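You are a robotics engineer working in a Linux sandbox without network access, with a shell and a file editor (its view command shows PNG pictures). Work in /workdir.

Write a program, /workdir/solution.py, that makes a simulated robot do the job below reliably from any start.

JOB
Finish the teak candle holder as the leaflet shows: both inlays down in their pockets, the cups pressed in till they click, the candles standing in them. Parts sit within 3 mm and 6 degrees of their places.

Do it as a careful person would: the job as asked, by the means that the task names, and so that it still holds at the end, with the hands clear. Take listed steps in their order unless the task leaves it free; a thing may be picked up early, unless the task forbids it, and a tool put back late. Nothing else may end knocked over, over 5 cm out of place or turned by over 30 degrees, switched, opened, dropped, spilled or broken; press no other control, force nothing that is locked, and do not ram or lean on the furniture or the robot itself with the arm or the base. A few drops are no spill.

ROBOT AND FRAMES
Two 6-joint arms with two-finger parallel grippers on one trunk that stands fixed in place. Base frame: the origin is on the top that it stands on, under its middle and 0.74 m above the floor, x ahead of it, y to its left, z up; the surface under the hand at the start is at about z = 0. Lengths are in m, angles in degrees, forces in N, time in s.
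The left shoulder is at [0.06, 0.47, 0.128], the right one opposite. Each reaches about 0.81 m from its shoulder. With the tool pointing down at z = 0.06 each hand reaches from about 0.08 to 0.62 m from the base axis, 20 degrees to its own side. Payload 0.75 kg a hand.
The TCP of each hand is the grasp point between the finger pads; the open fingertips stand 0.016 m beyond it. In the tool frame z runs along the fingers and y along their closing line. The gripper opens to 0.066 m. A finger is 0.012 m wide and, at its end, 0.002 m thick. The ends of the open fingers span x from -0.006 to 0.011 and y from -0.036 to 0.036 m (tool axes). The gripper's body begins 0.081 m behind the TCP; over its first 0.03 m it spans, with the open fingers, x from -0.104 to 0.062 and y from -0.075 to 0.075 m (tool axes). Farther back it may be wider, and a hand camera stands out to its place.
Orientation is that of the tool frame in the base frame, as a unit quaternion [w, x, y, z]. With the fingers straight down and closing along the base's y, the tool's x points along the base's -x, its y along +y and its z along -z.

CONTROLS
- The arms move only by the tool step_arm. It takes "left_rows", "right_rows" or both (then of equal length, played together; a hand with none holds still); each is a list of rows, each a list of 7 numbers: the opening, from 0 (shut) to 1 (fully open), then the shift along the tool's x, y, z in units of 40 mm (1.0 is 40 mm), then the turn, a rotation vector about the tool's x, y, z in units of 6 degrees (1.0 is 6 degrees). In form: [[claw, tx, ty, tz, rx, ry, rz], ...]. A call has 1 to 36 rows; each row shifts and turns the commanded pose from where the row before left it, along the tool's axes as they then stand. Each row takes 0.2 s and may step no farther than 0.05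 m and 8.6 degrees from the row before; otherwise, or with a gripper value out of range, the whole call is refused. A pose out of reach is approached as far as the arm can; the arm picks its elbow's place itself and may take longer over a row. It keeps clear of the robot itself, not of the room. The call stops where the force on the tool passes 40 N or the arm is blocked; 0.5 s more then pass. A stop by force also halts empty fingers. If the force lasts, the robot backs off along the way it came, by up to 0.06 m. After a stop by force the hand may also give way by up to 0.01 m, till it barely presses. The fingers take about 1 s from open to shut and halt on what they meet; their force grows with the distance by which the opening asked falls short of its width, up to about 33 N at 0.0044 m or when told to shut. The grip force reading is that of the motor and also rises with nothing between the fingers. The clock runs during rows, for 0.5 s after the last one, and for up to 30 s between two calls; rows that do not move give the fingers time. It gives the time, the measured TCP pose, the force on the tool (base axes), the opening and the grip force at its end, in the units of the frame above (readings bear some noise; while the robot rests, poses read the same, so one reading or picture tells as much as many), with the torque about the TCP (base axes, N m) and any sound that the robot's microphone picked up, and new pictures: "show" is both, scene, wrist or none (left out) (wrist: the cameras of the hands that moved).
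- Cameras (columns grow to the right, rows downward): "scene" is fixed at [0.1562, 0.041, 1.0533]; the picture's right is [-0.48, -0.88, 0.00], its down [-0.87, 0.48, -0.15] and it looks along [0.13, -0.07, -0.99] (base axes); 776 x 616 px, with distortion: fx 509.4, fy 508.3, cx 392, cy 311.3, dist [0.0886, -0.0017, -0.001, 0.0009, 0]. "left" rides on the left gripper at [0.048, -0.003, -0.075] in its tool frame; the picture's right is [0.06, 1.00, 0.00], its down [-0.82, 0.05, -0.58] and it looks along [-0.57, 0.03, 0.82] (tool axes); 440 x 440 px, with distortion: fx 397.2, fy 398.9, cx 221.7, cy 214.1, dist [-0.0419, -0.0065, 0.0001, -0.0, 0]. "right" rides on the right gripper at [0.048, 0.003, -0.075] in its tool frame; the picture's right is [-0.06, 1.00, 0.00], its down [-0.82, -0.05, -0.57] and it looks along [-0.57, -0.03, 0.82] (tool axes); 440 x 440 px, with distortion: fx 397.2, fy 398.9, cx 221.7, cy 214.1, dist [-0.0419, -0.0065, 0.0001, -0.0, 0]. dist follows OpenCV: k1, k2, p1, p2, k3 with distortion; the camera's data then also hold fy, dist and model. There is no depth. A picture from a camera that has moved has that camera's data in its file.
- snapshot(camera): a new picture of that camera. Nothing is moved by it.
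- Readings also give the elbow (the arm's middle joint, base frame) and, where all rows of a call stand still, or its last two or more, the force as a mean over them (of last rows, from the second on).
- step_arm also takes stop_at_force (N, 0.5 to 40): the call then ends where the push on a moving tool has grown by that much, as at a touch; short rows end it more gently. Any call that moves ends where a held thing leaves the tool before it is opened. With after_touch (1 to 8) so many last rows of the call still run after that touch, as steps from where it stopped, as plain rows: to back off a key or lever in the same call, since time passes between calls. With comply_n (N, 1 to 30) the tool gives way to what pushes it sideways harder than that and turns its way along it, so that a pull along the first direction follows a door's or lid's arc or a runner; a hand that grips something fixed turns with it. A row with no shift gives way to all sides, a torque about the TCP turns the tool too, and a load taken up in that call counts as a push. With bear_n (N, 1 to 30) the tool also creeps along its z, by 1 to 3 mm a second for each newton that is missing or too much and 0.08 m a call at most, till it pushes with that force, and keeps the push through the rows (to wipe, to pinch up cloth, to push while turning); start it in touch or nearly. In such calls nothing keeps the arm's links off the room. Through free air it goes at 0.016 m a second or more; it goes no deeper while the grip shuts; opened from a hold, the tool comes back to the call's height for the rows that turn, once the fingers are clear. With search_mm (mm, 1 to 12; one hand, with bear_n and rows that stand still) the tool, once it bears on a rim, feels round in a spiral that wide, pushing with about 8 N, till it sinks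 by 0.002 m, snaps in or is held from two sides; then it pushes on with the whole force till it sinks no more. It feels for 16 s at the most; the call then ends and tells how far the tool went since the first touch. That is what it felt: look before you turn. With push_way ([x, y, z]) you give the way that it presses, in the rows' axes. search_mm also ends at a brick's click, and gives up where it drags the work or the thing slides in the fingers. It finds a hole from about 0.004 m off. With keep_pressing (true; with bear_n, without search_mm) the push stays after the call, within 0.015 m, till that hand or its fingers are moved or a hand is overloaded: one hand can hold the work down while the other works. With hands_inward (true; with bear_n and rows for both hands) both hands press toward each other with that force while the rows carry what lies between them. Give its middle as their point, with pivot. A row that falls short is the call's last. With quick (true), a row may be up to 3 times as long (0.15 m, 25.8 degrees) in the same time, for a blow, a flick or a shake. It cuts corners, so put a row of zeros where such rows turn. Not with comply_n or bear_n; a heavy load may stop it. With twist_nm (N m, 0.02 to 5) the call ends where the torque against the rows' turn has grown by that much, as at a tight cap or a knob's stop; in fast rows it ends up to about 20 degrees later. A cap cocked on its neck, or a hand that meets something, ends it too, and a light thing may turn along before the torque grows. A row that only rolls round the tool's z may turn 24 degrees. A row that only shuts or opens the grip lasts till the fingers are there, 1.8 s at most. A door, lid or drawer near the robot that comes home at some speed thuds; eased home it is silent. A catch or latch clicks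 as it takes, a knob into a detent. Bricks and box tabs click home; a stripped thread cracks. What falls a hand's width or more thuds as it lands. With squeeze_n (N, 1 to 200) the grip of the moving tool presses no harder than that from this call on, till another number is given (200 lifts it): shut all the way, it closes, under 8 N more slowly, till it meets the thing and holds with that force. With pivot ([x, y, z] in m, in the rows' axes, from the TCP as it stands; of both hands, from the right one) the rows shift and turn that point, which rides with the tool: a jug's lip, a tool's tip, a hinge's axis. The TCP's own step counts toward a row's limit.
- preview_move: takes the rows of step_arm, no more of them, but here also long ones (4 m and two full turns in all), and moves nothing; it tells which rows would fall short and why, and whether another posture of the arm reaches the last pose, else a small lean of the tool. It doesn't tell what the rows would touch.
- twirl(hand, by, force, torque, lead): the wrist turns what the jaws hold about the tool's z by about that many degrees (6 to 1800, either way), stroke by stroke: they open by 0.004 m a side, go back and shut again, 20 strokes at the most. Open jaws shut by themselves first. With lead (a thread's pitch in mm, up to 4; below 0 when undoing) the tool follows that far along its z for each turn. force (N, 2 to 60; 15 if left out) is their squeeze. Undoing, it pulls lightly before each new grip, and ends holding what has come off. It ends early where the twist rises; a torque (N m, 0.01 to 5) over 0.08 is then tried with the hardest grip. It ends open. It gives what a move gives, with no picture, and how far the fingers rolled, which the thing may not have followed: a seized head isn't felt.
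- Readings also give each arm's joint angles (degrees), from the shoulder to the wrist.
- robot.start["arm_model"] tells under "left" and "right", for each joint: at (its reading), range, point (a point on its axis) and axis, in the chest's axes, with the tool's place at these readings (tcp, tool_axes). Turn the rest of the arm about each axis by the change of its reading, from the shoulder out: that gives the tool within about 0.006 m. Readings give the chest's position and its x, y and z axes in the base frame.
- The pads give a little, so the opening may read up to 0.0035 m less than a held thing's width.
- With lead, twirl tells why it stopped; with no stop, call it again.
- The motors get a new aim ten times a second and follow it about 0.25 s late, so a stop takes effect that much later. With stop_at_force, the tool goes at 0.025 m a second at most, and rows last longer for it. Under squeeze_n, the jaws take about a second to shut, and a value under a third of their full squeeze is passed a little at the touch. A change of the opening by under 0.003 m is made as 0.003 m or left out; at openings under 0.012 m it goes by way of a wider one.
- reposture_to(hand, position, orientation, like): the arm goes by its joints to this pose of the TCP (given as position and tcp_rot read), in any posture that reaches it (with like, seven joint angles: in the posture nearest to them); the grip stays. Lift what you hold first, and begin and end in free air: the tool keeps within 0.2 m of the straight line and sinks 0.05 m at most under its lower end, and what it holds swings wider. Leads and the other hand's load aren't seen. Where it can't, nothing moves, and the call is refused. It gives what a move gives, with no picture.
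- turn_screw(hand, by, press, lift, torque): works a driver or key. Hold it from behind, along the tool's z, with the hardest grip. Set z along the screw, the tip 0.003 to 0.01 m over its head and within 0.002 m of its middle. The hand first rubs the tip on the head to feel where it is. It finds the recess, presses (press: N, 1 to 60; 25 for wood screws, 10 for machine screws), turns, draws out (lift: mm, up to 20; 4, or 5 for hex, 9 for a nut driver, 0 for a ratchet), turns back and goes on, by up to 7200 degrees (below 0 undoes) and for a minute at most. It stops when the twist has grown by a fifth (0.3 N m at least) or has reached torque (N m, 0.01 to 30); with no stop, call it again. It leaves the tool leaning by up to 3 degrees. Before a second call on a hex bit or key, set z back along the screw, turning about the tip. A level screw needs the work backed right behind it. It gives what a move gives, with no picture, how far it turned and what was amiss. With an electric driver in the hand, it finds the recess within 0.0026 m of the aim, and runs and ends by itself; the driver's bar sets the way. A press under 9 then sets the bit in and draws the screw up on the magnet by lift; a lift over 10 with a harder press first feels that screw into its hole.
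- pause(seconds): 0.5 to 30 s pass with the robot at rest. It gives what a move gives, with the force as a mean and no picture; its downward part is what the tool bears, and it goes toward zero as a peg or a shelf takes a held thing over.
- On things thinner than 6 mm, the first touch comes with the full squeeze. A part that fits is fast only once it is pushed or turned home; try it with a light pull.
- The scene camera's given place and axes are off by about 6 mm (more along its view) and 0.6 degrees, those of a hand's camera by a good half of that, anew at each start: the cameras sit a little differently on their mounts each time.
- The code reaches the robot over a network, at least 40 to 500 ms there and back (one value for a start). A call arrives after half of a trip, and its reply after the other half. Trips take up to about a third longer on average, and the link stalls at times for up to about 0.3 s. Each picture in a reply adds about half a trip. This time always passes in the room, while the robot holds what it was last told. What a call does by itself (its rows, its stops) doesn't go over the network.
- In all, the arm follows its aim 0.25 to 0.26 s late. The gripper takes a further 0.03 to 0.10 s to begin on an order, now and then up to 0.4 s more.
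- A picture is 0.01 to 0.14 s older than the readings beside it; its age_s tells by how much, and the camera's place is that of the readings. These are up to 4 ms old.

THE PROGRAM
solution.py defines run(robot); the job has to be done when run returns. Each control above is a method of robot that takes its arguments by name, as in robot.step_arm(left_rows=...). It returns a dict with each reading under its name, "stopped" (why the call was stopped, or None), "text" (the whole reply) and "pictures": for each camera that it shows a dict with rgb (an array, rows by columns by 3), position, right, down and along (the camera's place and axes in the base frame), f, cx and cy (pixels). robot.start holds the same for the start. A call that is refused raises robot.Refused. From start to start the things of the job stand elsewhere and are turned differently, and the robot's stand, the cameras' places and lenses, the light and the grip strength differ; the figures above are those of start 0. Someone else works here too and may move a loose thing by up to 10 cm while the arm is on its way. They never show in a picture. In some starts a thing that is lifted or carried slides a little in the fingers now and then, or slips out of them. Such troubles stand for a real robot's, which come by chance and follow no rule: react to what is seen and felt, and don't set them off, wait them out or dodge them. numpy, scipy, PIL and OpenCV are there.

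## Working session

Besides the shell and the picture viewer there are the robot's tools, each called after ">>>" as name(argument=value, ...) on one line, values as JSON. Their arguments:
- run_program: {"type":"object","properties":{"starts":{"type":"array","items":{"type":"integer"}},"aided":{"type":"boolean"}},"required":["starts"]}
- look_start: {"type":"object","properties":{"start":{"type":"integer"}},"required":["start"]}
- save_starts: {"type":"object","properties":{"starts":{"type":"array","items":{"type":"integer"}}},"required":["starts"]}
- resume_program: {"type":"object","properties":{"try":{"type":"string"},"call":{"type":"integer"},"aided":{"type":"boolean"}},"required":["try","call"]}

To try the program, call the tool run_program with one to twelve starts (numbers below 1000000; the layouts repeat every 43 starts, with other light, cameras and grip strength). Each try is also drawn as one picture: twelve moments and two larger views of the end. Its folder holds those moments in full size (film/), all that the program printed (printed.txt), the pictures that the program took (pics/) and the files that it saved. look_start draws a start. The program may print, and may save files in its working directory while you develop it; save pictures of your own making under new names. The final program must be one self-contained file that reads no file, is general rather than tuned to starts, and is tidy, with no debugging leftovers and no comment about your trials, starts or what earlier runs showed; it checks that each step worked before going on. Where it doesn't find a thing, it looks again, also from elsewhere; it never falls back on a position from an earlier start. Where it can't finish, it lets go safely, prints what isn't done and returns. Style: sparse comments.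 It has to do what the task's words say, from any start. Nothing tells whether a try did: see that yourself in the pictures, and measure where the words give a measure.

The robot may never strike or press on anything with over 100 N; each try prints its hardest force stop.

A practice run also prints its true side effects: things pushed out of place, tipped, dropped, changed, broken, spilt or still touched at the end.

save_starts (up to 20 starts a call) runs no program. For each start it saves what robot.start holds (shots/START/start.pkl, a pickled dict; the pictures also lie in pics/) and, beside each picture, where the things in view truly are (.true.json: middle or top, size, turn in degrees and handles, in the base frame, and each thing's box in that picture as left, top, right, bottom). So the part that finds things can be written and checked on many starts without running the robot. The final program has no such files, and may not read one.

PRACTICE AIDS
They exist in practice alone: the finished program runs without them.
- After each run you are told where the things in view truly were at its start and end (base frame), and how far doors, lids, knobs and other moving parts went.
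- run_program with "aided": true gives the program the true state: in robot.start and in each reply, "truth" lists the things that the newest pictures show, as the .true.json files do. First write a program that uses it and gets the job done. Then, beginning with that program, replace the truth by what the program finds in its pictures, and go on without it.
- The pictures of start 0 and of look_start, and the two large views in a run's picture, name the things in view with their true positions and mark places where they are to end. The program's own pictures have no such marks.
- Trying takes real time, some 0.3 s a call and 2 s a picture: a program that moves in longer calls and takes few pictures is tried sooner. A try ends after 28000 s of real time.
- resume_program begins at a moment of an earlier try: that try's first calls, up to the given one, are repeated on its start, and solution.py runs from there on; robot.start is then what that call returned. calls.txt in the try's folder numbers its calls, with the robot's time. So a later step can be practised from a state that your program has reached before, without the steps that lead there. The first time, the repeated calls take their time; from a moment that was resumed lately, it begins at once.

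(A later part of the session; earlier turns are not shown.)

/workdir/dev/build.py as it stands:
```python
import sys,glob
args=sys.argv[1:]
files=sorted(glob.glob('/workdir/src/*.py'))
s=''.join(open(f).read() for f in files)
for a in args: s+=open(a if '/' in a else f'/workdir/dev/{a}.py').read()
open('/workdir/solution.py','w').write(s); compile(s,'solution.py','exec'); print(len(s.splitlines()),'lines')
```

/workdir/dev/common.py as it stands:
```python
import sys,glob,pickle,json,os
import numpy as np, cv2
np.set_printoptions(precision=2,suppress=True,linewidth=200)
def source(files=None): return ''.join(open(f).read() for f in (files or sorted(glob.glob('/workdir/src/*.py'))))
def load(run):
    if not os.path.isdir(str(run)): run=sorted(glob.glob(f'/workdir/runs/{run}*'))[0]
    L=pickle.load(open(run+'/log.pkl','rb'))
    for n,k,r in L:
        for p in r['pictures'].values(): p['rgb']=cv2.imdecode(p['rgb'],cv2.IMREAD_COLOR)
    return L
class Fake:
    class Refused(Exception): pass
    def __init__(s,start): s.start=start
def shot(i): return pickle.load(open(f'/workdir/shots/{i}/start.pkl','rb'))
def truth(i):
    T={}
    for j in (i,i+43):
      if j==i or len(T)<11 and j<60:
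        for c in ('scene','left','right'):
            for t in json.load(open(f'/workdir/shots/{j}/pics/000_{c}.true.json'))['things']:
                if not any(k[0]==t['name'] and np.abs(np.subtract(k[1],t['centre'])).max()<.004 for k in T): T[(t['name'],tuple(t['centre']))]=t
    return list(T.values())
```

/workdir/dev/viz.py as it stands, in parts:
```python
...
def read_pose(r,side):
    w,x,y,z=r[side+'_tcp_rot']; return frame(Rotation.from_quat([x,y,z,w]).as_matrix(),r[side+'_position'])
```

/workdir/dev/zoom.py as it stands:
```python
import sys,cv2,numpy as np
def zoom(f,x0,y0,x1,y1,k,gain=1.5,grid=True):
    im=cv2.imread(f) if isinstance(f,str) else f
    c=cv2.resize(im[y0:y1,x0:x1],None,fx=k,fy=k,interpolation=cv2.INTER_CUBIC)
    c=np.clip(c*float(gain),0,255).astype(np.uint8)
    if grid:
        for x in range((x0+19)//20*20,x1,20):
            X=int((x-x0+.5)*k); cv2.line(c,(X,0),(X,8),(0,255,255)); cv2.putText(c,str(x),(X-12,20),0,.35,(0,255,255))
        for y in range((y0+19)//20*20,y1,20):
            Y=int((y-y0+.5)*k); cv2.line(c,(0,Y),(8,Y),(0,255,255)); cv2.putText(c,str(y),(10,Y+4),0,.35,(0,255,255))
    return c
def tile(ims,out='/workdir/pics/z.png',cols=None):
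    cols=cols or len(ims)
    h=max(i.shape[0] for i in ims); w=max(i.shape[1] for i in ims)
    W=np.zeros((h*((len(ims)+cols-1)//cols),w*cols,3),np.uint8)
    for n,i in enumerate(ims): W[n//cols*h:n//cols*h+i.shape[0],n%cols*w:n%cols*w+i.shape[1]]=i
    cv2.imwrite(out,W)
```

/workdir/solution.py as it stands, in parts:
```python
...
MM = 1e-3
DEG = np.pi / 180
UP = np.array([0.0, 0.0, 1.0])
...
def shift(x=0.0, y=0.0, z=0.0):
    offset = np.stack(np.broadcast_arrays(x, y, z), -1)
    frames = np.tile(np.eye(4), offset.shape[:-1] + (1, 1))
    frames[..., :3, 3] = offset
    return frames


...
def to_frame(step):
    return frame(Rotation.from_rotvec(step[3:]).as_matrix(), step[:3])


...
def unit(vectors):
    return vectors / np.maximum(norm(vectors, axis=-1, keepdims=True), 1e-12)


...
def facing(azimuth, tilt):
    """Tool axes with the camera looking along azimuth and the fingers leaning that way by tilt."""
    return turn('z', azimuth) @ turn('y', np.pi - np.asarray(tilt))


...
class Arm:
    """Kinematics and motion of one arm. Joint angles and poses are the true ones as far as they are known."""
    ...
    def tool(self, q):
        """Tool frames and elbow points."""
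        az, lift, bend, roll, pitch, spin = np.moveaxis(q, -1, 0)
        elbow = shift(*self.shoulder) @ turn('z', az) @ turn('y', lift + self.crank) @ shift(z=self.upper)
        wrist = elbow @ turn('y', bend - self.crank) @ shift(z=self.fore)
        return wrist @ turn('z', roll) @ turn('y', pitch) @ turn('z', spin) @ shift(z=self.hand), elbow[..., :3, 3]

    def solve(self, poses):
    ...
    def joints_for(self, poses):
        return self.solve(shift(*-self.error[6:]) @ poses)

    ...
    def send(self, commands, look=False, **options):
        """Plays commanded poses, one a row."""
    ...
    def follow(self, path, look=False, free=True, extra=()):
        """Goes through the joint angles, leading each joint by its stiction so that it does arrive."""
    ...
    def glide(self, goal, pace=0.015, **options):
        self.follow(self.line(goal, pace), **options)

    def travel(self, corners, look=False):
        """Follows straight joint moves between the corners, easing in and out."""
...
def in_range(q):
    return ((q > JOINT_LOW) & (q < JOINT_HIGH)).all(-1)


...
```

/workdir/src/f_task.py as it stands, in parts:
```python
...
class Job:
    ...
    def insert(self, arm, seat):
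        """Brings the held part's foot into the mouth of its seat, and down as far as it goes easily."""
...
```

View /workdir/runs/011_start0/film.png

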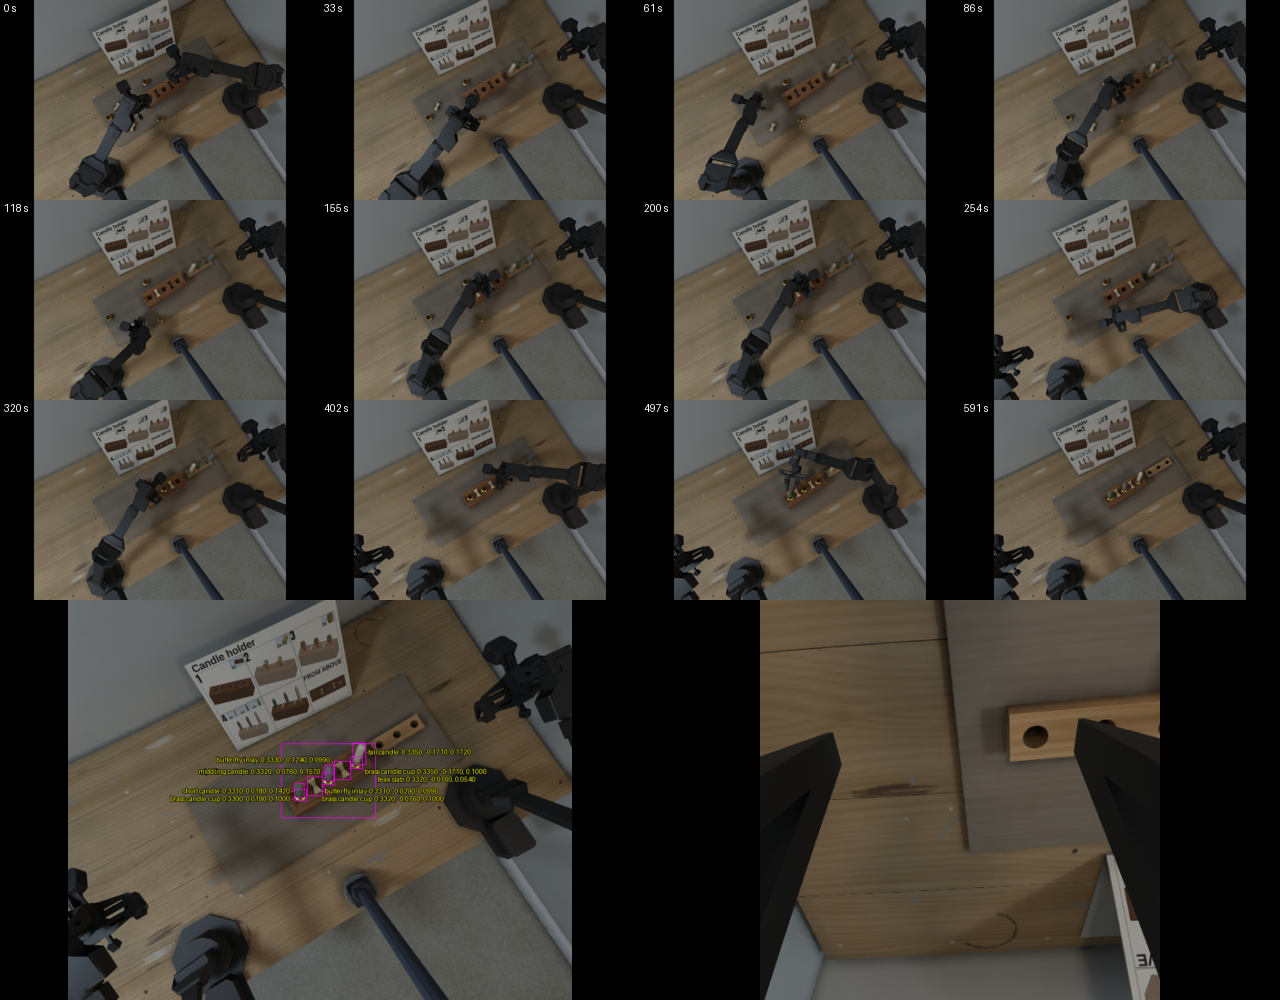

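```bash
cd /workdir && cut -c1-150 runs/011_start14/spy.txt | grep -v 'inspect\|survey' | sed 's/ tip .*//; s/hold //; s/slab //; s/  */ /g' | awk '/plan/{if($1==p+1||$1==p+2){p=$1;next};p=$1}1'
```

```text
 15 plan inlay [211. 280.2 19.9] lean 0 left tilt 0 final 0 cost 0.3
 22 picked open 46.8 F 33.0 off [-1. 0.1 1.8 0.1 0.2 0.1]
 23 miss [-1.1 4.1 33.4 -0.3 -1.3 -0.8] 0.66 0.85/90 Fz 2.5
 24 miss [-0.2 0.1 10.8 -0.1 1.1 -0.1] 0.71 0.73/101 Fz 1.7
 25 miss [ 0.4 -1.5 13.8 -0.2 -1. -0.8] 0.72 0.68/101 Fz 2.9
 26 miss [-2.1 1.3 12.4 0.2 0.1 0.6] 0.73 0.87/100 Fz 11.7
 27 miss [ 0.4 -0.3 5.7 -0.7 -0.6 0.5] 0.72 0.82/103 Fz 4.5
 28 miss [-0. 0.3 0.3 -0.1 -0.3 0.5] 0.80 0.81/105 Fz 10.5
 31 FITTED inlay t 135.8
 31 plan inlay [380.5 434.3 19.4] lean 18 left tilt 0 final 0 cost 0.7
 38 picked open 46.8 F 33.2 off [ 0.6 -0. 1.7 0.2 0.2 0.3]
 39 miss [ 3.6 -2.6 32.3 0.4 0.1 0.1] 0.76 0.85/279 Fz 3.2
 40 miss [ 1.8 0.6 16.4 0.2 -0.1 0.2] 0.82 0.85/290 Fz -0.7
 41 miss [-0.3 -0.2 14.6 0.1 0. 0. ] 0.82 0.85/295 Fz 2.5
 42 miss [-0.6 0.4 6.6 -0.3 0.5 0.2] 0.79 0.84/282 Fz 2.9
 43 miss [-0.6 0.2 0.3 -0.6 0.5 0.3] 0.84 0.85/279 Fz 11.2
 46 FITTED inlay t 177.2
 46 plan cup [406.5 356.5 27.9] lean 1 left tilt 0 final 1 cost 0.1
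 53 picked open 26.8 F 33.9 off [-0.1 0. 1.6 -0.2 0.2 0.3]
 54 miss [ 0.1 1.1 40.7 0. -0.2 0. ] 0.77 0.83/114 Fz 0.9
 55 miss [-2.3 0.1 23.4 0. 0.6 0. ] 0.77 0.83/135 Fz 1.1
 56 miss [-0.1 0.4 19. 0. -0.2 -0. ] 0.78 0.79/140 Fz 2.2
 57 miss [ 0.2 0. 10.2 -0. 0.2 0. ] 0.83 0.82/154 Fz 2.3
 58 miss [0.2 0.1 2.1 0.1 0.3 0. ] 0.84 0.79/156 Fz 12.2
 59 miss [ 0.3 0.1 2.1 0.2 0.3 -0. ] 0.81 0.78/155 Fz 12.0
 60 miss [ 0.1 -0.5 2.1 0.2 0.4 0. ] 0.82 0.77/159 Fz 11.2
 61 TEXT ['heard: snap']
 61 miss [ 0.5 -0.4 1.1 0. -0.3 -0. ] 0.82 0.81/157 Fz 21.8
 62 miss [ 0.5 -0.4 1.1 -0.1 -0.4 0. ] 0.82 0.80/158 Fz 28.2
 63 miss [ 0.5 -0.4 1.1 -0.1 -0.4 -0. ] 0.81 0.79/157 Fz 33.9
 67 FITTED cup t 231.6
 67 plan cup [340.6 251.1 28.3] lean 1 left tilt 0 final 1 cost 0.2
 74 picked open 26.4 F 33.0 off [-0.9 0. 0.9 -0. 0.2 0.2]
 75 miss [ 0.8 1. 37.9 -0.5 -0.3 0. ] 0.76 0.83/293 Fz 2.4
 76 miss [ 0.1 -0.6 23. -0.5 0. -0. ] 0.74 0.82/305 Fz -1.2
 77 miss [-0.2 0.6 18.6 -0.2 0.2 0. ] 0.75 0.80/300 Fz 1.6
 78 miss [ 0.9 -0. 12.8 0.2 0.1 0. ] 0.79 0.84/309 Fz 2.9
 79 miss [0.2 0.7 1.6 0.3 0.3 0. ] 0.80 0.78/273 Fz 13.2
 80 miss [ 0.5 0.6 1.9 0.5 -0. 0. ] 0.83 0.79/275 Fz 13.1
 81 miss [ 0.8 0.3 2.1 0.6 -0.1 -0. ] 0.81 0.80/280 Fz 11.5
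 82 TEXT ['heard: snap']
 82 miss [ 0.8 -0. 1.4 0.2 -0.5 0. ] 0.81 0.79/278 Fz 19.1
 83 miss [ 0.8 -0. 1.3 0.2 -0.6 -0. ] 0.83 0.79/264 Fz 22.3
 84 miss [ 0.6 -0. 1.2 0.1 -0.5 -0. ] 0.83 0.78/266 Fz 36.6
 88 FITTED cup t 285.8
 88 plan cup [443.3 202.2 28.8] lean 1 left tilt 5 final 0 cost 0.2
 95 picked open 26.4 F 32.9 off [ 2.8 -0. 2.8 0.3 0.6 -0.2]
 96 miss [-0.6 1.6 40.7 -0.1 -0.1 0. ] 0.81 0.85/45 Fz 1.3
 97 miss [-0.1 0.7 21.1 -0.5 -0.2 0. ] 0.81 0.83/42 Fz 1.2
 98 miss [ 0.4 -0.5 16.2 -0.2 0.3 -0. ] 0.81 0.84/39 Fz 1.1
 99 TROUBLE measure the does not show
106 plan cup [395. 280. 27.5] lean 0 left tilt 5 final 0 cost 0.2
114 picked open 25.6 F 33.4 off [ 0.9 0.1 -0.4 -0.5 0. 0.5]
115 miss [-0.7 1.9 38.9 -0.3 -0. 0. ] 0.82 0.85/40 Fz 3.1
116 miss [ 0.6 0.2 20.3 -0.5 -0.2 0. ] 0.83 0.83/37 Fz 1.4
117 miss [-2. -0.7 19.2 -0. 0.3 -0. ] 0.82 0.85/39 Fz 0.8
118 TROUBLE measure the does not show
125 plan cup [395. 280. 27.5] lean 0 left tilt 5 final 0 cost 0.2
132 picked open 26.0 F 32.8 off [0.4 0. 1. 0.3 0.2 0.2]
133 miss [ 0.9 -0.9 38.4 0.7 -0.6 0. ] 0.82 0.82/39 Fz 2.3
134 miss [ 1.5 -0.2 20. 0.4 0.1 -0. ] 0.82 0.84/40 Fz 0.9
135 TROUBLE measure the does not show
142 plan cup [235. 160. 27.5] lean 0 left tilt 5 final 0 cost 0.2
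152 picked open 26.4 F 32.9 off [1.7 0. 2.3 0.2 0.5 0.2]
153 miss [-0.2 -0.3 36.1 -0.4 -0.6 0. ] 0.83 0.81/45 Fz 1.6
154 miss [-0.3 0.5 22.1 -0.3 -0.5 0. ] 0.83 0.81/40 Fz 1.8
155 miss [ 1. 0.2 23.3 0.3 0.2 -0. ] 0.84 0.78/40 Fz -0.2
156 miss [ 1.2 -0.1 5.7 -0.2 -0.3 0. ] 0.79 0.82/39 Fz 2.4
157 miss [0.5 0.4 2. 0.3 0.4 0. ] 0.80 0.84/45 Fz 11.8
158 miss [ 0.5 0.5 1.9 0.6 0.4 -0. ] 0.81 0.84/45 Fz 11.8
159 miss [0.6 0.5 1.8 0.8 0.4 0. ] 0.81 0.85/46 Fz 16.3
160 TEXT ['heard: snap']
160 miss [ 0.8 0. 0.9 0.2 -0. -0. ] 0.83 0.85/48 Fz 22.7
161 miss [ 0.7 0. 0.9 0.2 0.1 -0. ] 0.83 0.85/51 Fz 27.4
162 miss [ 0.8 0.1 0.9 0.2 -0. 0. ] 0.85 0.84/49 Fz 34.6
166 FITTED cup t 478.9
166 plan short candle [ 379.8 -238.9 63.8] lean 0 right tilt -45 final 0 cost 2.6
175 picked open 20.0 F 32.9 off [ 1.3 0.2 -0.6 -0.5 -0.3 0.1]
181 plan short candle [256. 39.7 143. ] lean 0 left tilt 7 final 0 cost 0.3
190 picked open 20.0 F 33.1 off [-0.6 -0. 0.3 0.4 1.2 0.4]
191 miss [-0.8 -2.2 53.3 0.5 0.2 0. ] 0.89 0.74/148 Fz -5.5
192 miss [-0.2 0.5 34.8 0.1 -0.4 -0. ] 0.91 0.79/173 Fz 4.7
193 miss [ 1. -0.1 31.3 -0.1 -0.1 0. ] 0.90 0.79/184 Fz 5.8
194 miss [-0.3 -0.3 24.1 0. -0.7 0. ] 0.87 0.79/182 Fz 4.2
195 miss [-0.8 0.3 -0. 0. -0.5 -0. ] 0.87 0.77/201 Fz 4.4
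198 FITTED short candle t 569.0
198 plan middling candle [ 368.2 -331.3 75.2] lean 1 right tilt -52 final 0 cost 2.5
207 picked open 20.0 F 32.9 off [-0.6 -1. 0.6 0.7 -0.1 0.8]
209 miss [ 2.5 2.5 59.6 -0.5 -0.3 0. ] 0.82 0.83/300 Fz 2.2
210 miss [ 2.2 1.3 38.3 0.4 -0.3 -0. ] 0.82 0.82/259 Fz 1.2
211 miss [ 0.1 0.3 33.1 0.2 -0. 0. ] 0.82 0.82/262 Fz 3.5
212 miss [ 4.2 -1.6 31.2 0.1 -0.9 0. ] 0.81 0.83/231 Fz 7.0
213 miss [-1.1 2.6 31.4 1.2 1.1 0. ] 0.73 0.81/237 Fz 8.3
214 miss [-2.5 0.6 29.6 0.4 1.4 -0. ] 0.72 0.80/236 Fz 8.5
215 miss [-2.3 1.6 28.2 0.5 0.7 0. ] 0.66 0.82/209 Fz 7.4
216 miss [-3.1 1.4 27.5 0.7 1.7 -0. ] 0.68 0.83/207 Fz 8.0
217 miss [-1.4 -1.1 26.1 0. 0.3 -0. ] 0.67 0.86/217 Fz 8.3
218 miss [ 1.7 -0.1 3.7 1.4 1.1 0. ] 0.55 0.83/231 Fz 7.9
219 miss [ 0.9 0.3 2.1 1.7 2.2 -0. ] 0.61 0.82/232 Fz 6.7
220 miss [-0.2 0.8 0.3 2.4 4. 0. ] 0.67 0.84/232 Fz 5.0
223 FITTED middling candle t 648.7
223 plan tall candle [ 367.5 -195.3 92.8] lean 1 right tilt 7 final 0 cost 1.8
233 picked open 20.0 F 32.8 off [-2.1 0. -5. 1.4 -1.6 -0.1]
234 miss [ 4.1 2. 45.7 -0.4 -2.2 0. ] 0.94 0.78/377 Fz -7.3
235 miss [-0.9 3.8 33.9 -0.2 -0.4 -0. ] 0.94 0.80/349 Fz 8.3
236 miss [-0.7 -0.1 27.8 0.1 0. 0. ] 0.86 0.77/347 Fz 5.3
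237 miss [-1.8 -1.8 34.3 0.3 0.8 0. ] 0.91 0.79/349 Fz 11.4
238 miss [ 0.2 0.5 22.1 -0.3 -0.5 -0. ] 0.87 0.76/342 Fz 5.6
239 miss [-0.3 0.8 3.6 -0. 0.4 -0. ] 0.89 0.77/317 Fz 9.0
240 miss [-0.6 1. 3.8 0.5 1.1 0. ] 0.89 0.77/321 Fz 9.3
243 FITTED tall candle t 706.3
```

```bash
cd /workdir && cut -c1-150 runs/011_start5/spy.txt | grep -v 'inspect\|survey' | sed 's/ tip .*//; s/hold //; s/slab //; s/  */ /g' | awk '/plan/{if($1==p+1||$1==p+2){p=$1;next};p=$1}1' | grep -v 'picked'; grep -v miss runs/011_start30/spy.txt | cut -c1-120 | tail -32 | head -18
```

```text
 11 plan inlay [289.2 301.8 18.9] lean 1 left tilt 15 final 0 cost 0.8
 19 miss [ 0.3 4.1 32. -0.3 2.4 0.7] 0.81 0.91/205 Fz 1.6
 20 miss [-3.8 -2.2 12.6 -0.6 0.1 -0. ] 0.84 0.88/224 Fz 2.2
 21 miss [ 0.2 0.5 11.6 -0.3 0.2 0.2] 0.80 0.91/235 Fz 3.2
 22 miss [-2.2 0.9 12.5 0.5 0.5 -0.1] 0.85 0.89/222 Fz 8.2
 23 miss [ 0.7 -0.4 0.9 -0.6 -1.4 -0.3] 0.85 0.88/238 Fz 2.9
 24 miss [ 0.2 0.2 0.4 -0.2 -1. -0.3] 0.87 0.87/237 Fz 6.8
 27 FITTED inlay t 95.1
 27 plan inlay [214. 207.8 19.3] lean 1 left tilt 0 final None cost 2.1
 40 plan inlay [235. 80. 21.] lean 0 right tilt 5 final 0 cost 0.3
 52 miss [ 0.2 -1. 36.4 -1.3 0.5 1. ] 0.86 0.85/86 Fz 2.7
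 53 miss [-1.9 -0.5 21.6 -0.1 -0. -0.4] 0.88 0.84/96 Fz 1.3
 54 miss [-1.2 0.1 14.5 0.2 -0.3 -0.1] 0.89 0.84/97 Fz 3.1
 55 miss [ 0.2 0.2 6.9 -0.4 0.2 -0.2] 0.89 0.70/85 Fz 3.0
 56 miss [ 0.1 -0.2 0.2 -0.5 -0.3 -0.5] 0.91 0.68/96 Fz 9.2
 59 FITTED inlay t 171.3
 59 plan cup [438.9 262.8 24.6] lean 1 left tilt 10 final 0 cost 0.2
 68 miss [ 1.3 -1. 42. 0.8 -1. -0. ] 0.85 0.80/85 Fz 2.7
 69 miss [ 1.5 0.8 22.8 -0.3 0.1 -0. ] 0.88 0.78/100 Fz 1.5
 70 miss [ 0.7 1.2 18.7 -0. -0.4 -0. ] 0.87 0.81/103 Fz 2.6
 71 miss [-0.4 -1.1 16.9 -0. -0.7 -0. ] 0.86 0.76/86 Fz 3.9
 72 miss [-1. 0.5 15.5 0.2 0.5 -0. ] 0.88 0.71/100 Fz 2.9
 73 miss [-0.8 -0.2 12. 0.6 1.3 -0. ] 0.89 0.70/92 Fz 2.6
 74 miss [-0.6 0.2 1.9 0.6 1.2 -0. ] 0.88 0.71/98 Fz 7.0
 75 miss [-0.2 0.1 1.7 0.7 0.9 -0. ] 0.87 0.73/98 Fz 6.2
 76 miss [-0.4 -0. 1.4 0.2 0.1 0. ] 0.88 0.77/103 Fz 10.2
 77 TEXT ['heard: snap']
 77 miss [-0. 0.2 0.4 -0.2 0. 0. ] 0.88 0.77/120 Fz 20.6
 78 miss [-0.1 0.2 0.4 -0.3 0.2 -0. ] 0.87 0.78/133 Fz 24.9
 79 miss [-0. 0.1 0.4 -0.4 0.1 -0. ] 0.87 0.78/136 Fz 28.5
 83 FITTED cup t 229.0
 83 plan cup [345.9 118.1 31.4] lean 1 right tilt 25 final 1 cost 0.9
 92 TROUBLE measure the does not show
 99 plan cup [395. 80. 27.5] lean 0 right tilt 25 final 1 cost 0.9
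108 miss [-2.2 -0.3 41.8 -0.2 -0.2 0. ] 0.83 0.88/40 Fz 1.2
109 miss [-0.8 -1.1 28.1 -0.1 0.2 0. ] 0.84 0.83/43 Fz -0.8
110 miss [-0.3 2.8 19.7 -0.3 0.2 -0. ] 0.86 0.79/40 Fz 1.9
111 TROUBLE measure the does not show
118 plan cup [395. 80. 27.5] lean 0 right tilt 25 final 1 cost 0.9
127 TROUBLE measure the does not show
134 plan cup [235. 120. 27.5] lean 0 right tilt 15 final 1 cost 0.5
143 miss [ 0.5 -0.9 40.9 -0.4 -0.3 0. ] 0.85 0.90/41 Fz 2.9
144 miss [-0.6 -1.5 26.2 -0.2 -0.3 0. ] 0.87 0.88/37 Fz 3.5
145 TROUBLE measure the does not show
152 plan cup [315. 80. 27.5] lean 0 right tilt 15 final 1 cost 0.4
162 miss [ 2.1 0.6 39.1 -0. -0.4 -0. ] 0.86 0.95/42 Fz -0.2
163 miss [ 0.4 -0.6 26.8 -0.4 0.4 -0. ] 0.84 0.96/37 Fz 1.8
164 TROUBLE measure the does not show
171 plan cup [275. 80. 27.5] lean 0 right tilt 10 final 1 cost 0.3
181 miss [-0.8 -2.4 42.9 -0.6 0.2 0. ] 0.83 0.86/50 Fz 2.6
182 miss [-1.2 0.2 25.2 -0.7 0.2 -0. ] 0.85 0.87/50 Fz 3.1
183 miss [ 0.1 2.1 19.7 0. 0.1 -0. ] 0.82 0.85/51 Fz 4.6
184 miss [-0.6 1.3 19.7 0.2 0.7 0. ] 0.85 0.84/49 Fz 12.9
185 miss [ 0.9 -0.3 11.1 0. -0.4 -0. ] 0.85 0.95/37 Fz 2.3
186 miss [ 0.1 -0.4 2.3 0.1 -0.1 0. ] 0.85 0.92/40 Fz 12.3
187 miss [ 0.1 -0.5 2.3 -0.1 0.2 0. ] 0.85 0.92/40 Fz 11.9
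188 miss [ 0.6 -0.7 2.2 -0.5 0.5 0. ] 0.85 0.93/42 Fz 11.0
189 TEXT ['heard: snap']
189 miss [ 0.5 -0.8 1.2 -0.2 0.2 0. ] 0.86 0.92/42 Fz 20.3
190 miss [ 0.5 -0.8 1.3 -0.2 0.1 -0. ] 0.84 0.90/48 Fz 24.6
191 miss [ 0.5 -0.7 1.3 -0.1 0.1 -0. ] 0.82 0.91/48 Fz 33.7
195 FITTED cup t 477.2
195 plan cup [360. 278.2 27.6] lean 0 left tilt 20 final 0 cost 1.1
206 miss [-0.4 -0.4 38.4 0.7 0.2 -0. ] 0.86 0.84/131 Fz 3.2
207 miss [ 2.4 1. 22.8 0.5 0.2 0. ] 0.88 0.78/168 Fz 2.6
208 miss [ 1.5 1.9 18.9 0.2 -0.4 0. ] 0.88 0.79/195 Fz 0.5
209 miss [-0.2 0. 15.8 0. -0.1 0. ] 0.89 0.80/198 Fz 1.9
210 miss [-0.8 0.3 11.4 0.4 0.2 -0. ] 0.89 0.79/208 Fz 2.0
211 miss [-0.7 -0.1 2. -0.2 -0. 0. ] 0.91 0.83/235 Fz 3.9
212 miss [-0.6 -0.2 1.9 -0.3 0.1 0. ] 0.90 0.83/235 Fz 8.9
213 miss [-1.3 0.2 1.8 -1.2 -0.1 -0. ] 0.92 0.85/255 Fz 8.2
214 miss [-0.4 0. -0.9 -1.5 1.2 0. ] 0.60 0.83/286 Fz 17.4
215 TEXT ['heard: snap']
215 miss [-0.3 -0.3 -1.7 -0.6 2.1 0. ] 0.66 0.84/299 Fz 29.4
216 miss [-0.4 -0.3 -1.8 -0.5 2.1 -0. ] 0.65 0.83/322 Fz 33.3
220 FITTED cup t 531.4
220 plan tall candle [ 383.6 -229.7 94.1] lean 0 right tilt 7 final 0 cost 1.3
232 miss [-0.1 0.3 45.1 0.2 -1.1 0. ] 0.94 0.72/80 Fz -5.0
233 miss [ 0.4 -1.6 33. -0.1 -0.6 -0. ] 0.95 0.74/123 Fz 3.4
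234 miss [ 0.5 -0.1 30.5 0.2 0.1 0. ] 0.95 0.75/127 Fz 3.0
235 miss [-0.2 0.5 25.6 -0.2 0.2 0. ] 0.95 0.68/140 Fz 3.9
236 miss [-0.2 0.1 3.6 -0.5 0.8 -0. ] 0.96 0.73/176 Fz 7.7
237 miss [-0.5 0.1 3.7 -0.4 1.4 -0. ] 0.96 0.73/177 Fz 7.0
240 FITTED tall candle t 576.6
240 plan middling candle [ 385.8 -358.8 79.3] lean 2 right tilt 0 final 0 cost 0.0
251 miss [ 0.9 -2. 52.4 1. 0.1 -0. ] 0.87 0.77/615 Fz -6.6
252 miss [-0. 2. 37.3 0.7 -0. -0. ] 0.91 0.77/577 Fz -5.3
253 miss [-1.7 -0.4 30.6 0.1 0. -0. ] 0.90 0.77/577 Fz 4.8
254 miss [-1.1 -0.6 23.1 -0.2 0.2 0. ] 0.89 0.75/554 Fz 5.3
255 miss [-0.3 -0. 1.1 -0.1 -0.7 0. ] 0.89 0.78/478 Fz 8.3
256 miss [-0.4 -0.1 1. -0.3 -0.6 -0. ] 0.88 0.78/473 Fz 7.5
259 FITTED middling candle t 617.0
259 plan short candle [ 383.6 -293.6 61.8] lean 2 right tilt 0 final 0 cost 0.0
270 miss [ 1.8 -1.5 48.1 1.9 0.3 -0. ] 0.87 0.78/438 Fz 2.1
271 miss [-0.5 -2. 37.5 -0. 0.2 -0. ] 0.89 0.77/407 Fz 3.7
272 miss [-1.2 -1. 35.1 -0.1 0.2 0. ] 0.89 0.76/402 Fz 2.9
273 miss [-0.7 0.2 23.8 0.1 -0.1 0. ] 0.88 0.81/358 Fz 3.4
274 miss [-0.8 0.4 -0.2 0.1 -0.4 -0. ] 0.86 0.79/305 Fz 13.6
277 FITTED short candle t 655.4
113 plan short candle [ 377.7 -267.8   60.4] lean 0 right tilt -60 final 0 cost 4.2
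113 TROUBLE approach no clear way for the right arm
113 plan short candle [ 377.7 -267.8   60.4] lean 0 right tilt -60 final 0 cost 4.2
114 inspect short candle [ 377.5 -267.7   60.7] lean 0
114 plan short candle [ 377.5 -267.7   60.7] lean 0 right tilt 0 final None cost 5.5
115 inspect short candle [ 376.9 -270.    62.4] lean 1
121 picked open 20.2 F 33.3 off [-0.2  0.1 -0.7 -0.4  0.1  0.2]
127 plan short candle [314.6 -11.3 143. ] lean 0 left tilt 7 final 0 cost 0.5
127 TROUBLE approach no clear way for the right arm
127 plan short candle [314.6 -11.3 143. ] lean 0 left tilt 7 final 0 cost 0.5
129 track failed
129 lose short candle [314.6 -11.3 143. ]
129 TROUBLE inspect the short candle is not where it was
151 TROUBLE find no short candle found
170 TROUBLE find no short candle found
170 TROUBLE deliver the short candle is not in place
Traceback (most recent call last):
  File "solution.py", line 1668, in run
```

```bash
cd /workdir && cp solution.py dev/sol_011.py
cat > dev/e5.py <<'E'

def run(robot):
    import pickle
    left, right = Arm(robot, 'left'), Arm(robot, 'right')
    rng = np.random.default_rng(1)
    right.travel([right.q, right.joints_for(shift(0.25, -0.45, 0.27) @ facing(0, 0))])
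    arm = left; out = []
    which = int(abs(robot.start['left_position'][0]) * 1e4) % 1000
    poses = {0: [shift(.33, .03, .15) @ facing(-60 * DEG, 0), shift(.33, -.1, .15) @ facing(-90 * DEG, 30 * DEG)],
             1: [shift(.33, .1, .19) @ facing(120 * DEG, -50 * DEG), shift(.3, .2, .15) @ facing(30 * DEG, 10 * DEG)]}
    def A(aim):
        aside = np.cross(UP, unit((aim[:3, 3] - arm.shoulder) * [1, 1, 0])) * MM
        offsets = [7 * MM * UP, 11 * MM * UP + 2.5 * aside, 11 * MM * UP + 2.5 * aside, 10 * MM * UP + aside]
        offsets += [z * UP for z in np.arange(8 * MM, -1e-6, -2 * MM)]
        arm.follow(arm.joints_for(np.array([shift(*offset) @ aim for offset in offsets + offsets[-1:]])), free=False)
    def peck(aim, back, shares, height=10 * MM):
        q, high = arm.joints_for(np.array([aim, shift(z=height) @ aim]))
        way = np.where(np.abs(q - high) > 0.03 * DEG, np.sign(q - high), 1)
        far = q - way * np.maximum(np.abs(q - high), back)
        arm.follow(np.array([high, far, far] + [far + (q - far) * s for s in shares]), free=False)
    back = np.array([.5, .5, .5, 1.2, 1, 1.2]) * DEG
    def B(aim): peck(aim, back, [.3, .55, .75, .9, 1, 1])
    def C(aim): peck(aim, back, [.35, .7, 1, 1], 12 * MM)
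    def D(aim):
        q, high = arm.joints_for(np.array([aim, shift(z=12 * MM) @ aim]))
        way = np.where(np.abs(q - high) > 0.03 * DEG, np.sign(q - high), 1)
        far = q - way * np.maximum(np.abs(q - high), 1.5 * back)
        arm.follow(np.array([high, far, far] + [far + (q - far) * s for s in (.25, .5, .65, .65)]), free=False)
        c, now = arm.solve(arm.command), arm.q
        arm.send(arm.tool(np.array([c + (q - now) * s for s in (.5, 1, 1)]))[0])
    for P in poses[0 if robot.start['left_position'][1] < 0.105 and robot.start['left_position'][1] > 0.095 else 1]:
        q = arm.joints_for(P); assert in_range(q), q / DEG
        arm.travel([arm.q, arm.joints_for(shift(z=.06) @ P), q])
        arm.glide(shift(z=.01) @ P); arm.glide(P)
        for f in (A, B, C, D):
            for k in range(11):
                aim = P @ to_frame(rng.normal(0, 1, 6) * np.array([MM] * 3 + [.4 * DEG] * 3))
                f(aim)
                out.append((f.__name__, P, aim, arm.pose, arm.joints_for(aim), arm.q, arm.solve(arm.command)))
    pickle.dump(out, open('out.pkl', 'wb'))
E
python3 dev/build.py e5
```

```text
1638 lines
```

>>> run_program(starts=[0,5], aided=true)

```text
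start 0: the program ran to its end; ended at 244 s after 117 calls; force stops 0; side effects: none; picture: runs/012_start0/film.png
truly, at the start (base frame, m): teak slab middle [0.333, -0.075, 0.054], turned -88.0 degrees; butterfly inlay middle [0.391, 0.223, 0.021], turned -140.0 degrees; butterfly inlay middle [0.234, 0.199, 0.021], turned 41.0 degrees; short candle middle [0.362, -0.344, 0.064], turned -88.0 degrees; middling candle middle [0.364, -0.409, 0.079], turned -88.0 degrees; tall candle middle [0.36, -0.279, 0.094], turned -88.0 degrees; brass candle cup middle [0.442, -0.003, 0.028], turned -58.0 degrees; brass candle cup middle [0.194, 0.03, 0.028], turned -95.0 degrees; brass candle cup middle [0.355, 0.296, 0.028], turned 46.0 degrees; candle work board middle [0.353, -0.074, 0.017], turned -88.0 degrees; candle holder leaflet middle [0.661, -0.09, 0.133], turned -92.0 degrees
truly, at the end (base frame, m): teak slab middle [0.333, -0.075, 0.054], turned -88.0 degrees; butterfly inlay middle [0.391, 0.223, 0.021], turned -140.0 degrees; butterfly inlay middle [0.234, 0.199, 0.021], turned 41.0 degrees; short candle middle [0.362, -0.344, 0.064], turned -88.0 degrees; middling candle middle [0.364, -0.409, 0.079], turned -88.0 degrees; tall candle middle [0.36, -0.279, 0.094], turned -88.0 degrees; brass candle cup middle [0.442, -0.003, 0.028], turned -58.0 degrees; brass candle cup middle [0.194, 0.03, 0.028], turned -95.0 degrees; brass candle cup middle [0.355, 0.296, 0.028], turned 46.0 degrees; candle work board middle [0.353, -0.074, 0.017], turned -88.0 degrees; candle holder leaflet middle [0.661, -0.09, 0.133], turned -92.0 degrees

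start 5: the program ran to its end; ended at 245 s after 117 calls; force stops 0; side effects: none; picture: runs/012_start5/film.png
truly, at the start (base frame, m): teak slab middle [0.303, -0.072, 0.054], turned -9.0 degrees; butterfly inlay middle [0.207, 0.206, 0.021], turned -170.0 degrees; butterfly inlay middle [0.281, 0.299, 0.021], turned -45.0 degrees; short candle middle [0.376, -0.294, 0.064], turned -88.0 degrees; middling candle middle [0.378, -0.358, 0.079], turned -88.0 degrees; tall candle middle [0.374, -0.229, 0.094], turned -88.0 degrees; brass candle cup middle [0.433, 0.263, 0.028], turned 105.0 degrees; brass candle cup middle [0.354, 0.275, 0.028], turned 49.0 degrees; brass candle cup middle [0.339, 0.116, 0.028], turned 10.0 degrees; candle work board middle [0.368, -0.024, 0.017], turned -88.0 degrees; candle holder leaflet middle [0.665, 0.003, 0.133], turned -90.0 degrees
truly, at the end (base frame, m): teak slab middle [0.303, -0.072, 0.054], turned -9.0 degrees; butterfly inlay middle [0.207, 0.206, 0.021], turned -170.0 degrees; butterfly inlay middle [0.281, 0.299, 0.021], turned -45.0 degrees; short candle middle [0.376, -0.294, 0.064], turned -88.0 degrees; middling candle middle [0.378, -0.358, 0.079], turned -88.0 degrees; tall candle middle [0.374, -0.229, 0.094], turned -88.0 degrees; brass candle cup middle [0.433, 0.263, 0.028], turned 105.0 degrees; brass candle cup middle [0.354, 0.275, 0.028], turned 49.0 degrees; brass candle cup middle [0.339, 0.116, 0.028], turned 10.0 degrees; candle work board middle [0.368, -0.024, 0.017], turned -88.0 degrees; candle holder leaflet middle [0.665, 0.003, 0.133], turned -90.0 degrees
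```

```bash
cd /workdir && cat > dev/t_e5.py <<'E'
import sys; sys.path.insert(0,'/workdir/dev')
from common import *
exec(source())
for run in sys.argv[1:]:
    out=pickle.load(open(f'runs/{run}/out.pkl','rb')); G={}
    for o in out: G.setdefault((tuple(o[1][:3,3]),o[0]),[]).append(o)
    for k,g in G.items():
        g=g[1:]
        e=np.array([(o[3][:3,3]-o[2][:3,3])*1e3 for o in g]); j=np.array([(o[5]-o[4])/DEG for o in g])
        print(np.array(k[0]),k[1],'tcp sd',e.std(0),'mean',e.mean(0).round(1),'joint sd',j.std(0),'mean',j.mean(0))
E
python3 dev/t_e5.py 012_start0 012_start5
```

```text
[0.33 0.03 0.15] A tcp sd [0.5  0.47 1.43] mean [-0.5 -0.1  1.4] joint sd [0.05 0.14 0.38 0.18 0.37 0.08] mean [-0.08 -0.02 -0.22  0.07  0.27 -0.14]
[0.33 0.03 0.15] B tcp sd [0.48 0.14 0.83] mean [ 0.1 -0.  -0.5] joint sd [0.07 0.12 0.3  0.14 0.32 0.11] mean [-0.    0.1  -0.07  0.02  0.07  0.04]
[0.33 0.03 0.15] C tcp sd [0.57 0.65 0.44] mean [ 0.2  0.4 -0.3] joint sd [0.06 0.16 0.35 0.09 0.23 0.14] mean [ 0.06  0.01  0.05 -0.05  0.02  0.06]
[0.33 0.03 0.15] D tcp sd [0.54 0.19 0.72] mean [ 0.1  0.1 -0.1] joint sd [0.04 0.16 0.28 0.16 0.25 0.21] mean [-0.01 -0.01  0.04  0.06 -0.04  0.06]
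[ 0.33 -0.1   0.15] A tcp sd [0.6  0.43 1.13] mean [-0.9 -0.2  4.1] joint sd [0.08 0.15 0.32 0.22 0.27 0.21] mean [-0.05 -0.19 -0.37 -0.04  0.37 -0.19]
[ 0.33 -0.1   0.15] B tcp sd [0.77 0.44 1.13] mean [-1.7 -0.4  4.2] joint sd [0.09 0.16 0.35 0.2  0.25 0.15] mean [-0.12 -0.23 -0.33 -0.06  0.39 -0.27]
[ 0.33 -0.1   0.15] C tcp sd [0.46 0.45 0.53] mean [-1.5  0.2  4. ] joint sd [0.07 0.16 0.31 0.15 0.24 0.22] mean [-0.09 -0.47  0.15 -0.05  0.08 -0.14]
[ 0.33 -0.1   0.15] D tcp sd [0.45 0.45 3.11] mean [-0.2  0.1  2. ] joint sd [0.07 0.15 0.55 0.19 0.5  0.2 ] mean [ 0.01 -0.21  0.07 -0.09 -0.03  0.03]
[0.33 0.1  0.19] A tcp sd [0.73 0.64 0.67] mean [ 0.1 -0.  -0.9] joint sd [0.15 0.14 0.12 0.59 0.14 0.75] mean [-0.11  0.09  0.01  0.81 -0.08 -0.94]
[0.33 0.1  0.19] B tcp sd [0.69 0.63 0.34] mean [ 1.   0.2 -0.9] joint sd [0.14 0.12 0.13 0.49 0.15 0.56] mean [ 0.08  0.16 -0.05  0.18 -0.04 -0.1 ]
[0.33 0.1  0.19] C tcp sd [0.44 0.82 0.71] mean [ 1.5 -0.2 -0.8] joint sd [0.17 0.18 0.16 0.79 0.24 0.86] mean [ 0.08  0.25 -0.14  0.23 -0.12 -0.11]
[0.33 0.1  0.19] D tcp sd [0.81 0.54 1.1 ] mean [ 0.5  0.2 -0.5] joint sd [0.08 0.08 0.18 0.72 0.33 0.8 ] mean [-0.03  0.05  0.05  0.47 -0.19 -0.45]
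[0.3  0.2  0.15] A tcp sd [0.53 0.51 0.91] mean [ 0.7 -1.  -2.1] joint sd [0.11 0.16 0.14 0.08 0.17 0.15] mean [-0.04  0.29  0.07  0.1  -0.42 -0.35]
[0.3  0.2  0.15] B tcp sd [0.53 0.55 0.49] mean [ 1.1 -0.9 -3.5] joint sd [0.09 0.11 0.11 0.09 0.13 0.16] mean [ 0.07  0.43  0.15  0.   -0.57 -0.24]
[0.3  0.2  0.15] C tcp sd [0.87 0.84 0.65] mean [ 1.  -0.9 -3.1] joint sd [0.15 0.18 0.27 0.14 0.18 0.18] mean [ 0.02  0.4   0.12  0.06 -0.5  -0.27]
[0.3  0.2  0.15] D tcp sd [0.54 0.67 1.53] mean [ 0.5 -0.2 -1.8] joint sd [0.12 0.12 0.22 0.13 0.28 0.15] mean [ 0.03  0.32 -0.03  0.04 -0.05 -0.  ]
```

```bash
cd /workdir && cat > dev/t_cmd.py <<'E'
import sys; sys.path.insert(0,'/workdir/dev')
from common import *
exec(source()); exec(open('/workdir/dev/viz.py').read())
run,side=sys.argv[1:3]; want=set()
for a in sys.argv[3:]:
    lo,_,hi=a.partition('-'); want|=set(range(int(lo),int(hi or lo)+1))
L=load('runs/'+run); arm=Arm(Fake(L[0][2]),side); cmd=arm.read_pose(); prev=None
for i,(n,k,r) in enumerate(L):
    for row in k.get(side+'_rows',[]): cmd=cmd@to_frame(np.r_[np.array(row[1:4])*.04,np.array(row[4:])*6*DEG])
    if i in want:
        P=read_pose(r,side); qc,qm=arm.solve(cmd),arm.solve(P)
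        if prev is None: prev=cmd,P
        print(i,'cmd',(cmd[:3,3]-prev[0][:3,3])*1e3,'meas',(P[:3,3]-prev[1][:3,3])*1e3,'meas-cmd',(qm-qc)/DEG,'F',r[side+'_ft_force'])
E
python3 dev/t_cmd.py 011_start0 left 20-25;python3 dev/t_cmd.py 011_start0 right 87-92; python3 dev/t_cmd.py 011_start0 right 136-142; python3 dev/notes.py 011_start0 21 22 23 39 40 42 44 45 137 138 139 140 154 w=5 k=0.8
```

```text
20 cmd [0. 0. 0.] meas [0. 0. 0.] meas-cmd [ 0.18  1.71 -0.99  0.18  0.43 -0.35] F [8.3, -12.9, 2.0]
21 cmd [ 0.27 -0.79 -7.64] meas [ 1.1 -0.4  1. ] meas-cmd [ 0.36  0.87 -1.02 -0.08  0.43 -0.58] F [7.1, -12.5, 5.2]
22 cmd [-1.42 -0.76 -7.62] meas [-2.2 -1.8  0.8] meas-cmd [ 0.09  1.02 -1.26  0.09  0.51 -0.35] F [4.9, -9.4, 4.3]
23 cmd [ 1.88  1.67 -7.78] meas [1.8 1.5 0.9] meas-cmd [ 0.18  0.82 -0.95  0.12  0.32 -0.49] F [7.9, -12.4, 6.9]
24 cmd [-0.48  0.02 -7.7 ] meas [ 0.3  0.4 -4.3] meas-cmd [ 0.3   1.29 -0.84  0.08  0.24 -0.14] F [6.7, -12.1, 3.2]
25 cmd [ -1.07  -0.44 -29.51] meas [  0.3   0.  -11.1] meas-cmd [ 0.26 -0.1  -1.06  0.35  0.45 -0.55] F [3.5, -6.3, 10.2]
87 cmd [0. 0. 0.] meas [0. 0. 0.] meas-cmd [ 0.27 -0.24 -0.14 -0.1  -0.18  0.1 ] F [-0.3, 1.5, 2.2]
88 cmd [ 1.72 -0.92 -6.04] meas [ 0.4 -0.6 -3.8] meas-cmd [ 0.4  -0.27 -0.53 -0.06  0.45  0.48] F [0.1, 0.1, 2.9]
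89 cmd [ 0.47  0.22 -6.03] meas [-0.8  1.1  0. ] meas-cmd [ 0.38 -0.31 -1.2   0.06  1.1   0.24] F [2.5, 4.3, 12.6]
90 cmd [ 2.77 -1.46 -6.08] meas [ 2.8 -1.   0.6] meas-cmd [ 0.29 -0.58 -0.87 -0.08  0.6   0.29] F [2.1, 5.1, 12.4]
91 cmd [-0.12 -0.06 -6.02] meas [ 0.2 -0.3 -4.4] meas-cmd [ 0.28 -0.12 -0.66 -0.26  0.48  0.24] F [0.4, 0.9, 1.6]
92 cmd [  0.01  -0.5  -21.94] meas [  0.2  -0.1 -16.4] meas-cmd [ 0.3  -0.38 -1.   -0.17  0.85  0.08] F [2.3, 3.7, 10.4]
136 cmd [0. 0. 0.] meas [0. 0. 0.] meas-cmd [ 0.49 -0.41 -0.05 -0.15 -0.1   0.17] F [-0.1, 1.7, 2.9]
137 cmd [ 0.35  0.26 -7.72] meas [-0.3  0.2 -6.6] meas-cmd [ 0.56 -0.48 -0.19 -0.16  0.27  0.17] F [-1.7, -1.0, 7.5]
138 cmd [ -0.38  -0.07 -23.98] meas [ 0.8  0.6 -8.3] meas-cmd [ 0.34 -1.82 -1.21  0.07  1.33 -0.13] F [-6.3, -6.5, 21.6]
139 cmd [ -3.68  -4.17 -19.76] meas [ 0.3  0.1 -9.2] meas-cmd [ 0.47 -1.2  -0.87 -0.13 -0.54  0.03] F [2.1, 1.9, 7.9]
140 cmd [ -7.85  -8.55 -29.53] meas [ -1.4  -1.  -19.5] meas-cmd [ 0.42 -0.84 -1.22  0.14 -1.11 -0.11] F [3.4, 4.7, 9.2]
141 cmd [-12.5  -13.29 -46.52] meas [ -1.4  -0.6 -21.3] meas-cmd [ 0.43 -2.26 -2.25  0.15 -1.27  0.01] F [4.0, 5.6, 23.5]
142 cmd [-15.05 -16.2  -54.41] meas [ -1.9  -1.  -23.6] meas-cmd [ 0.47 -2.81 -2.64  0.13 -1.41 -0.25] F [2.9, 3.2, 27.7]
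```

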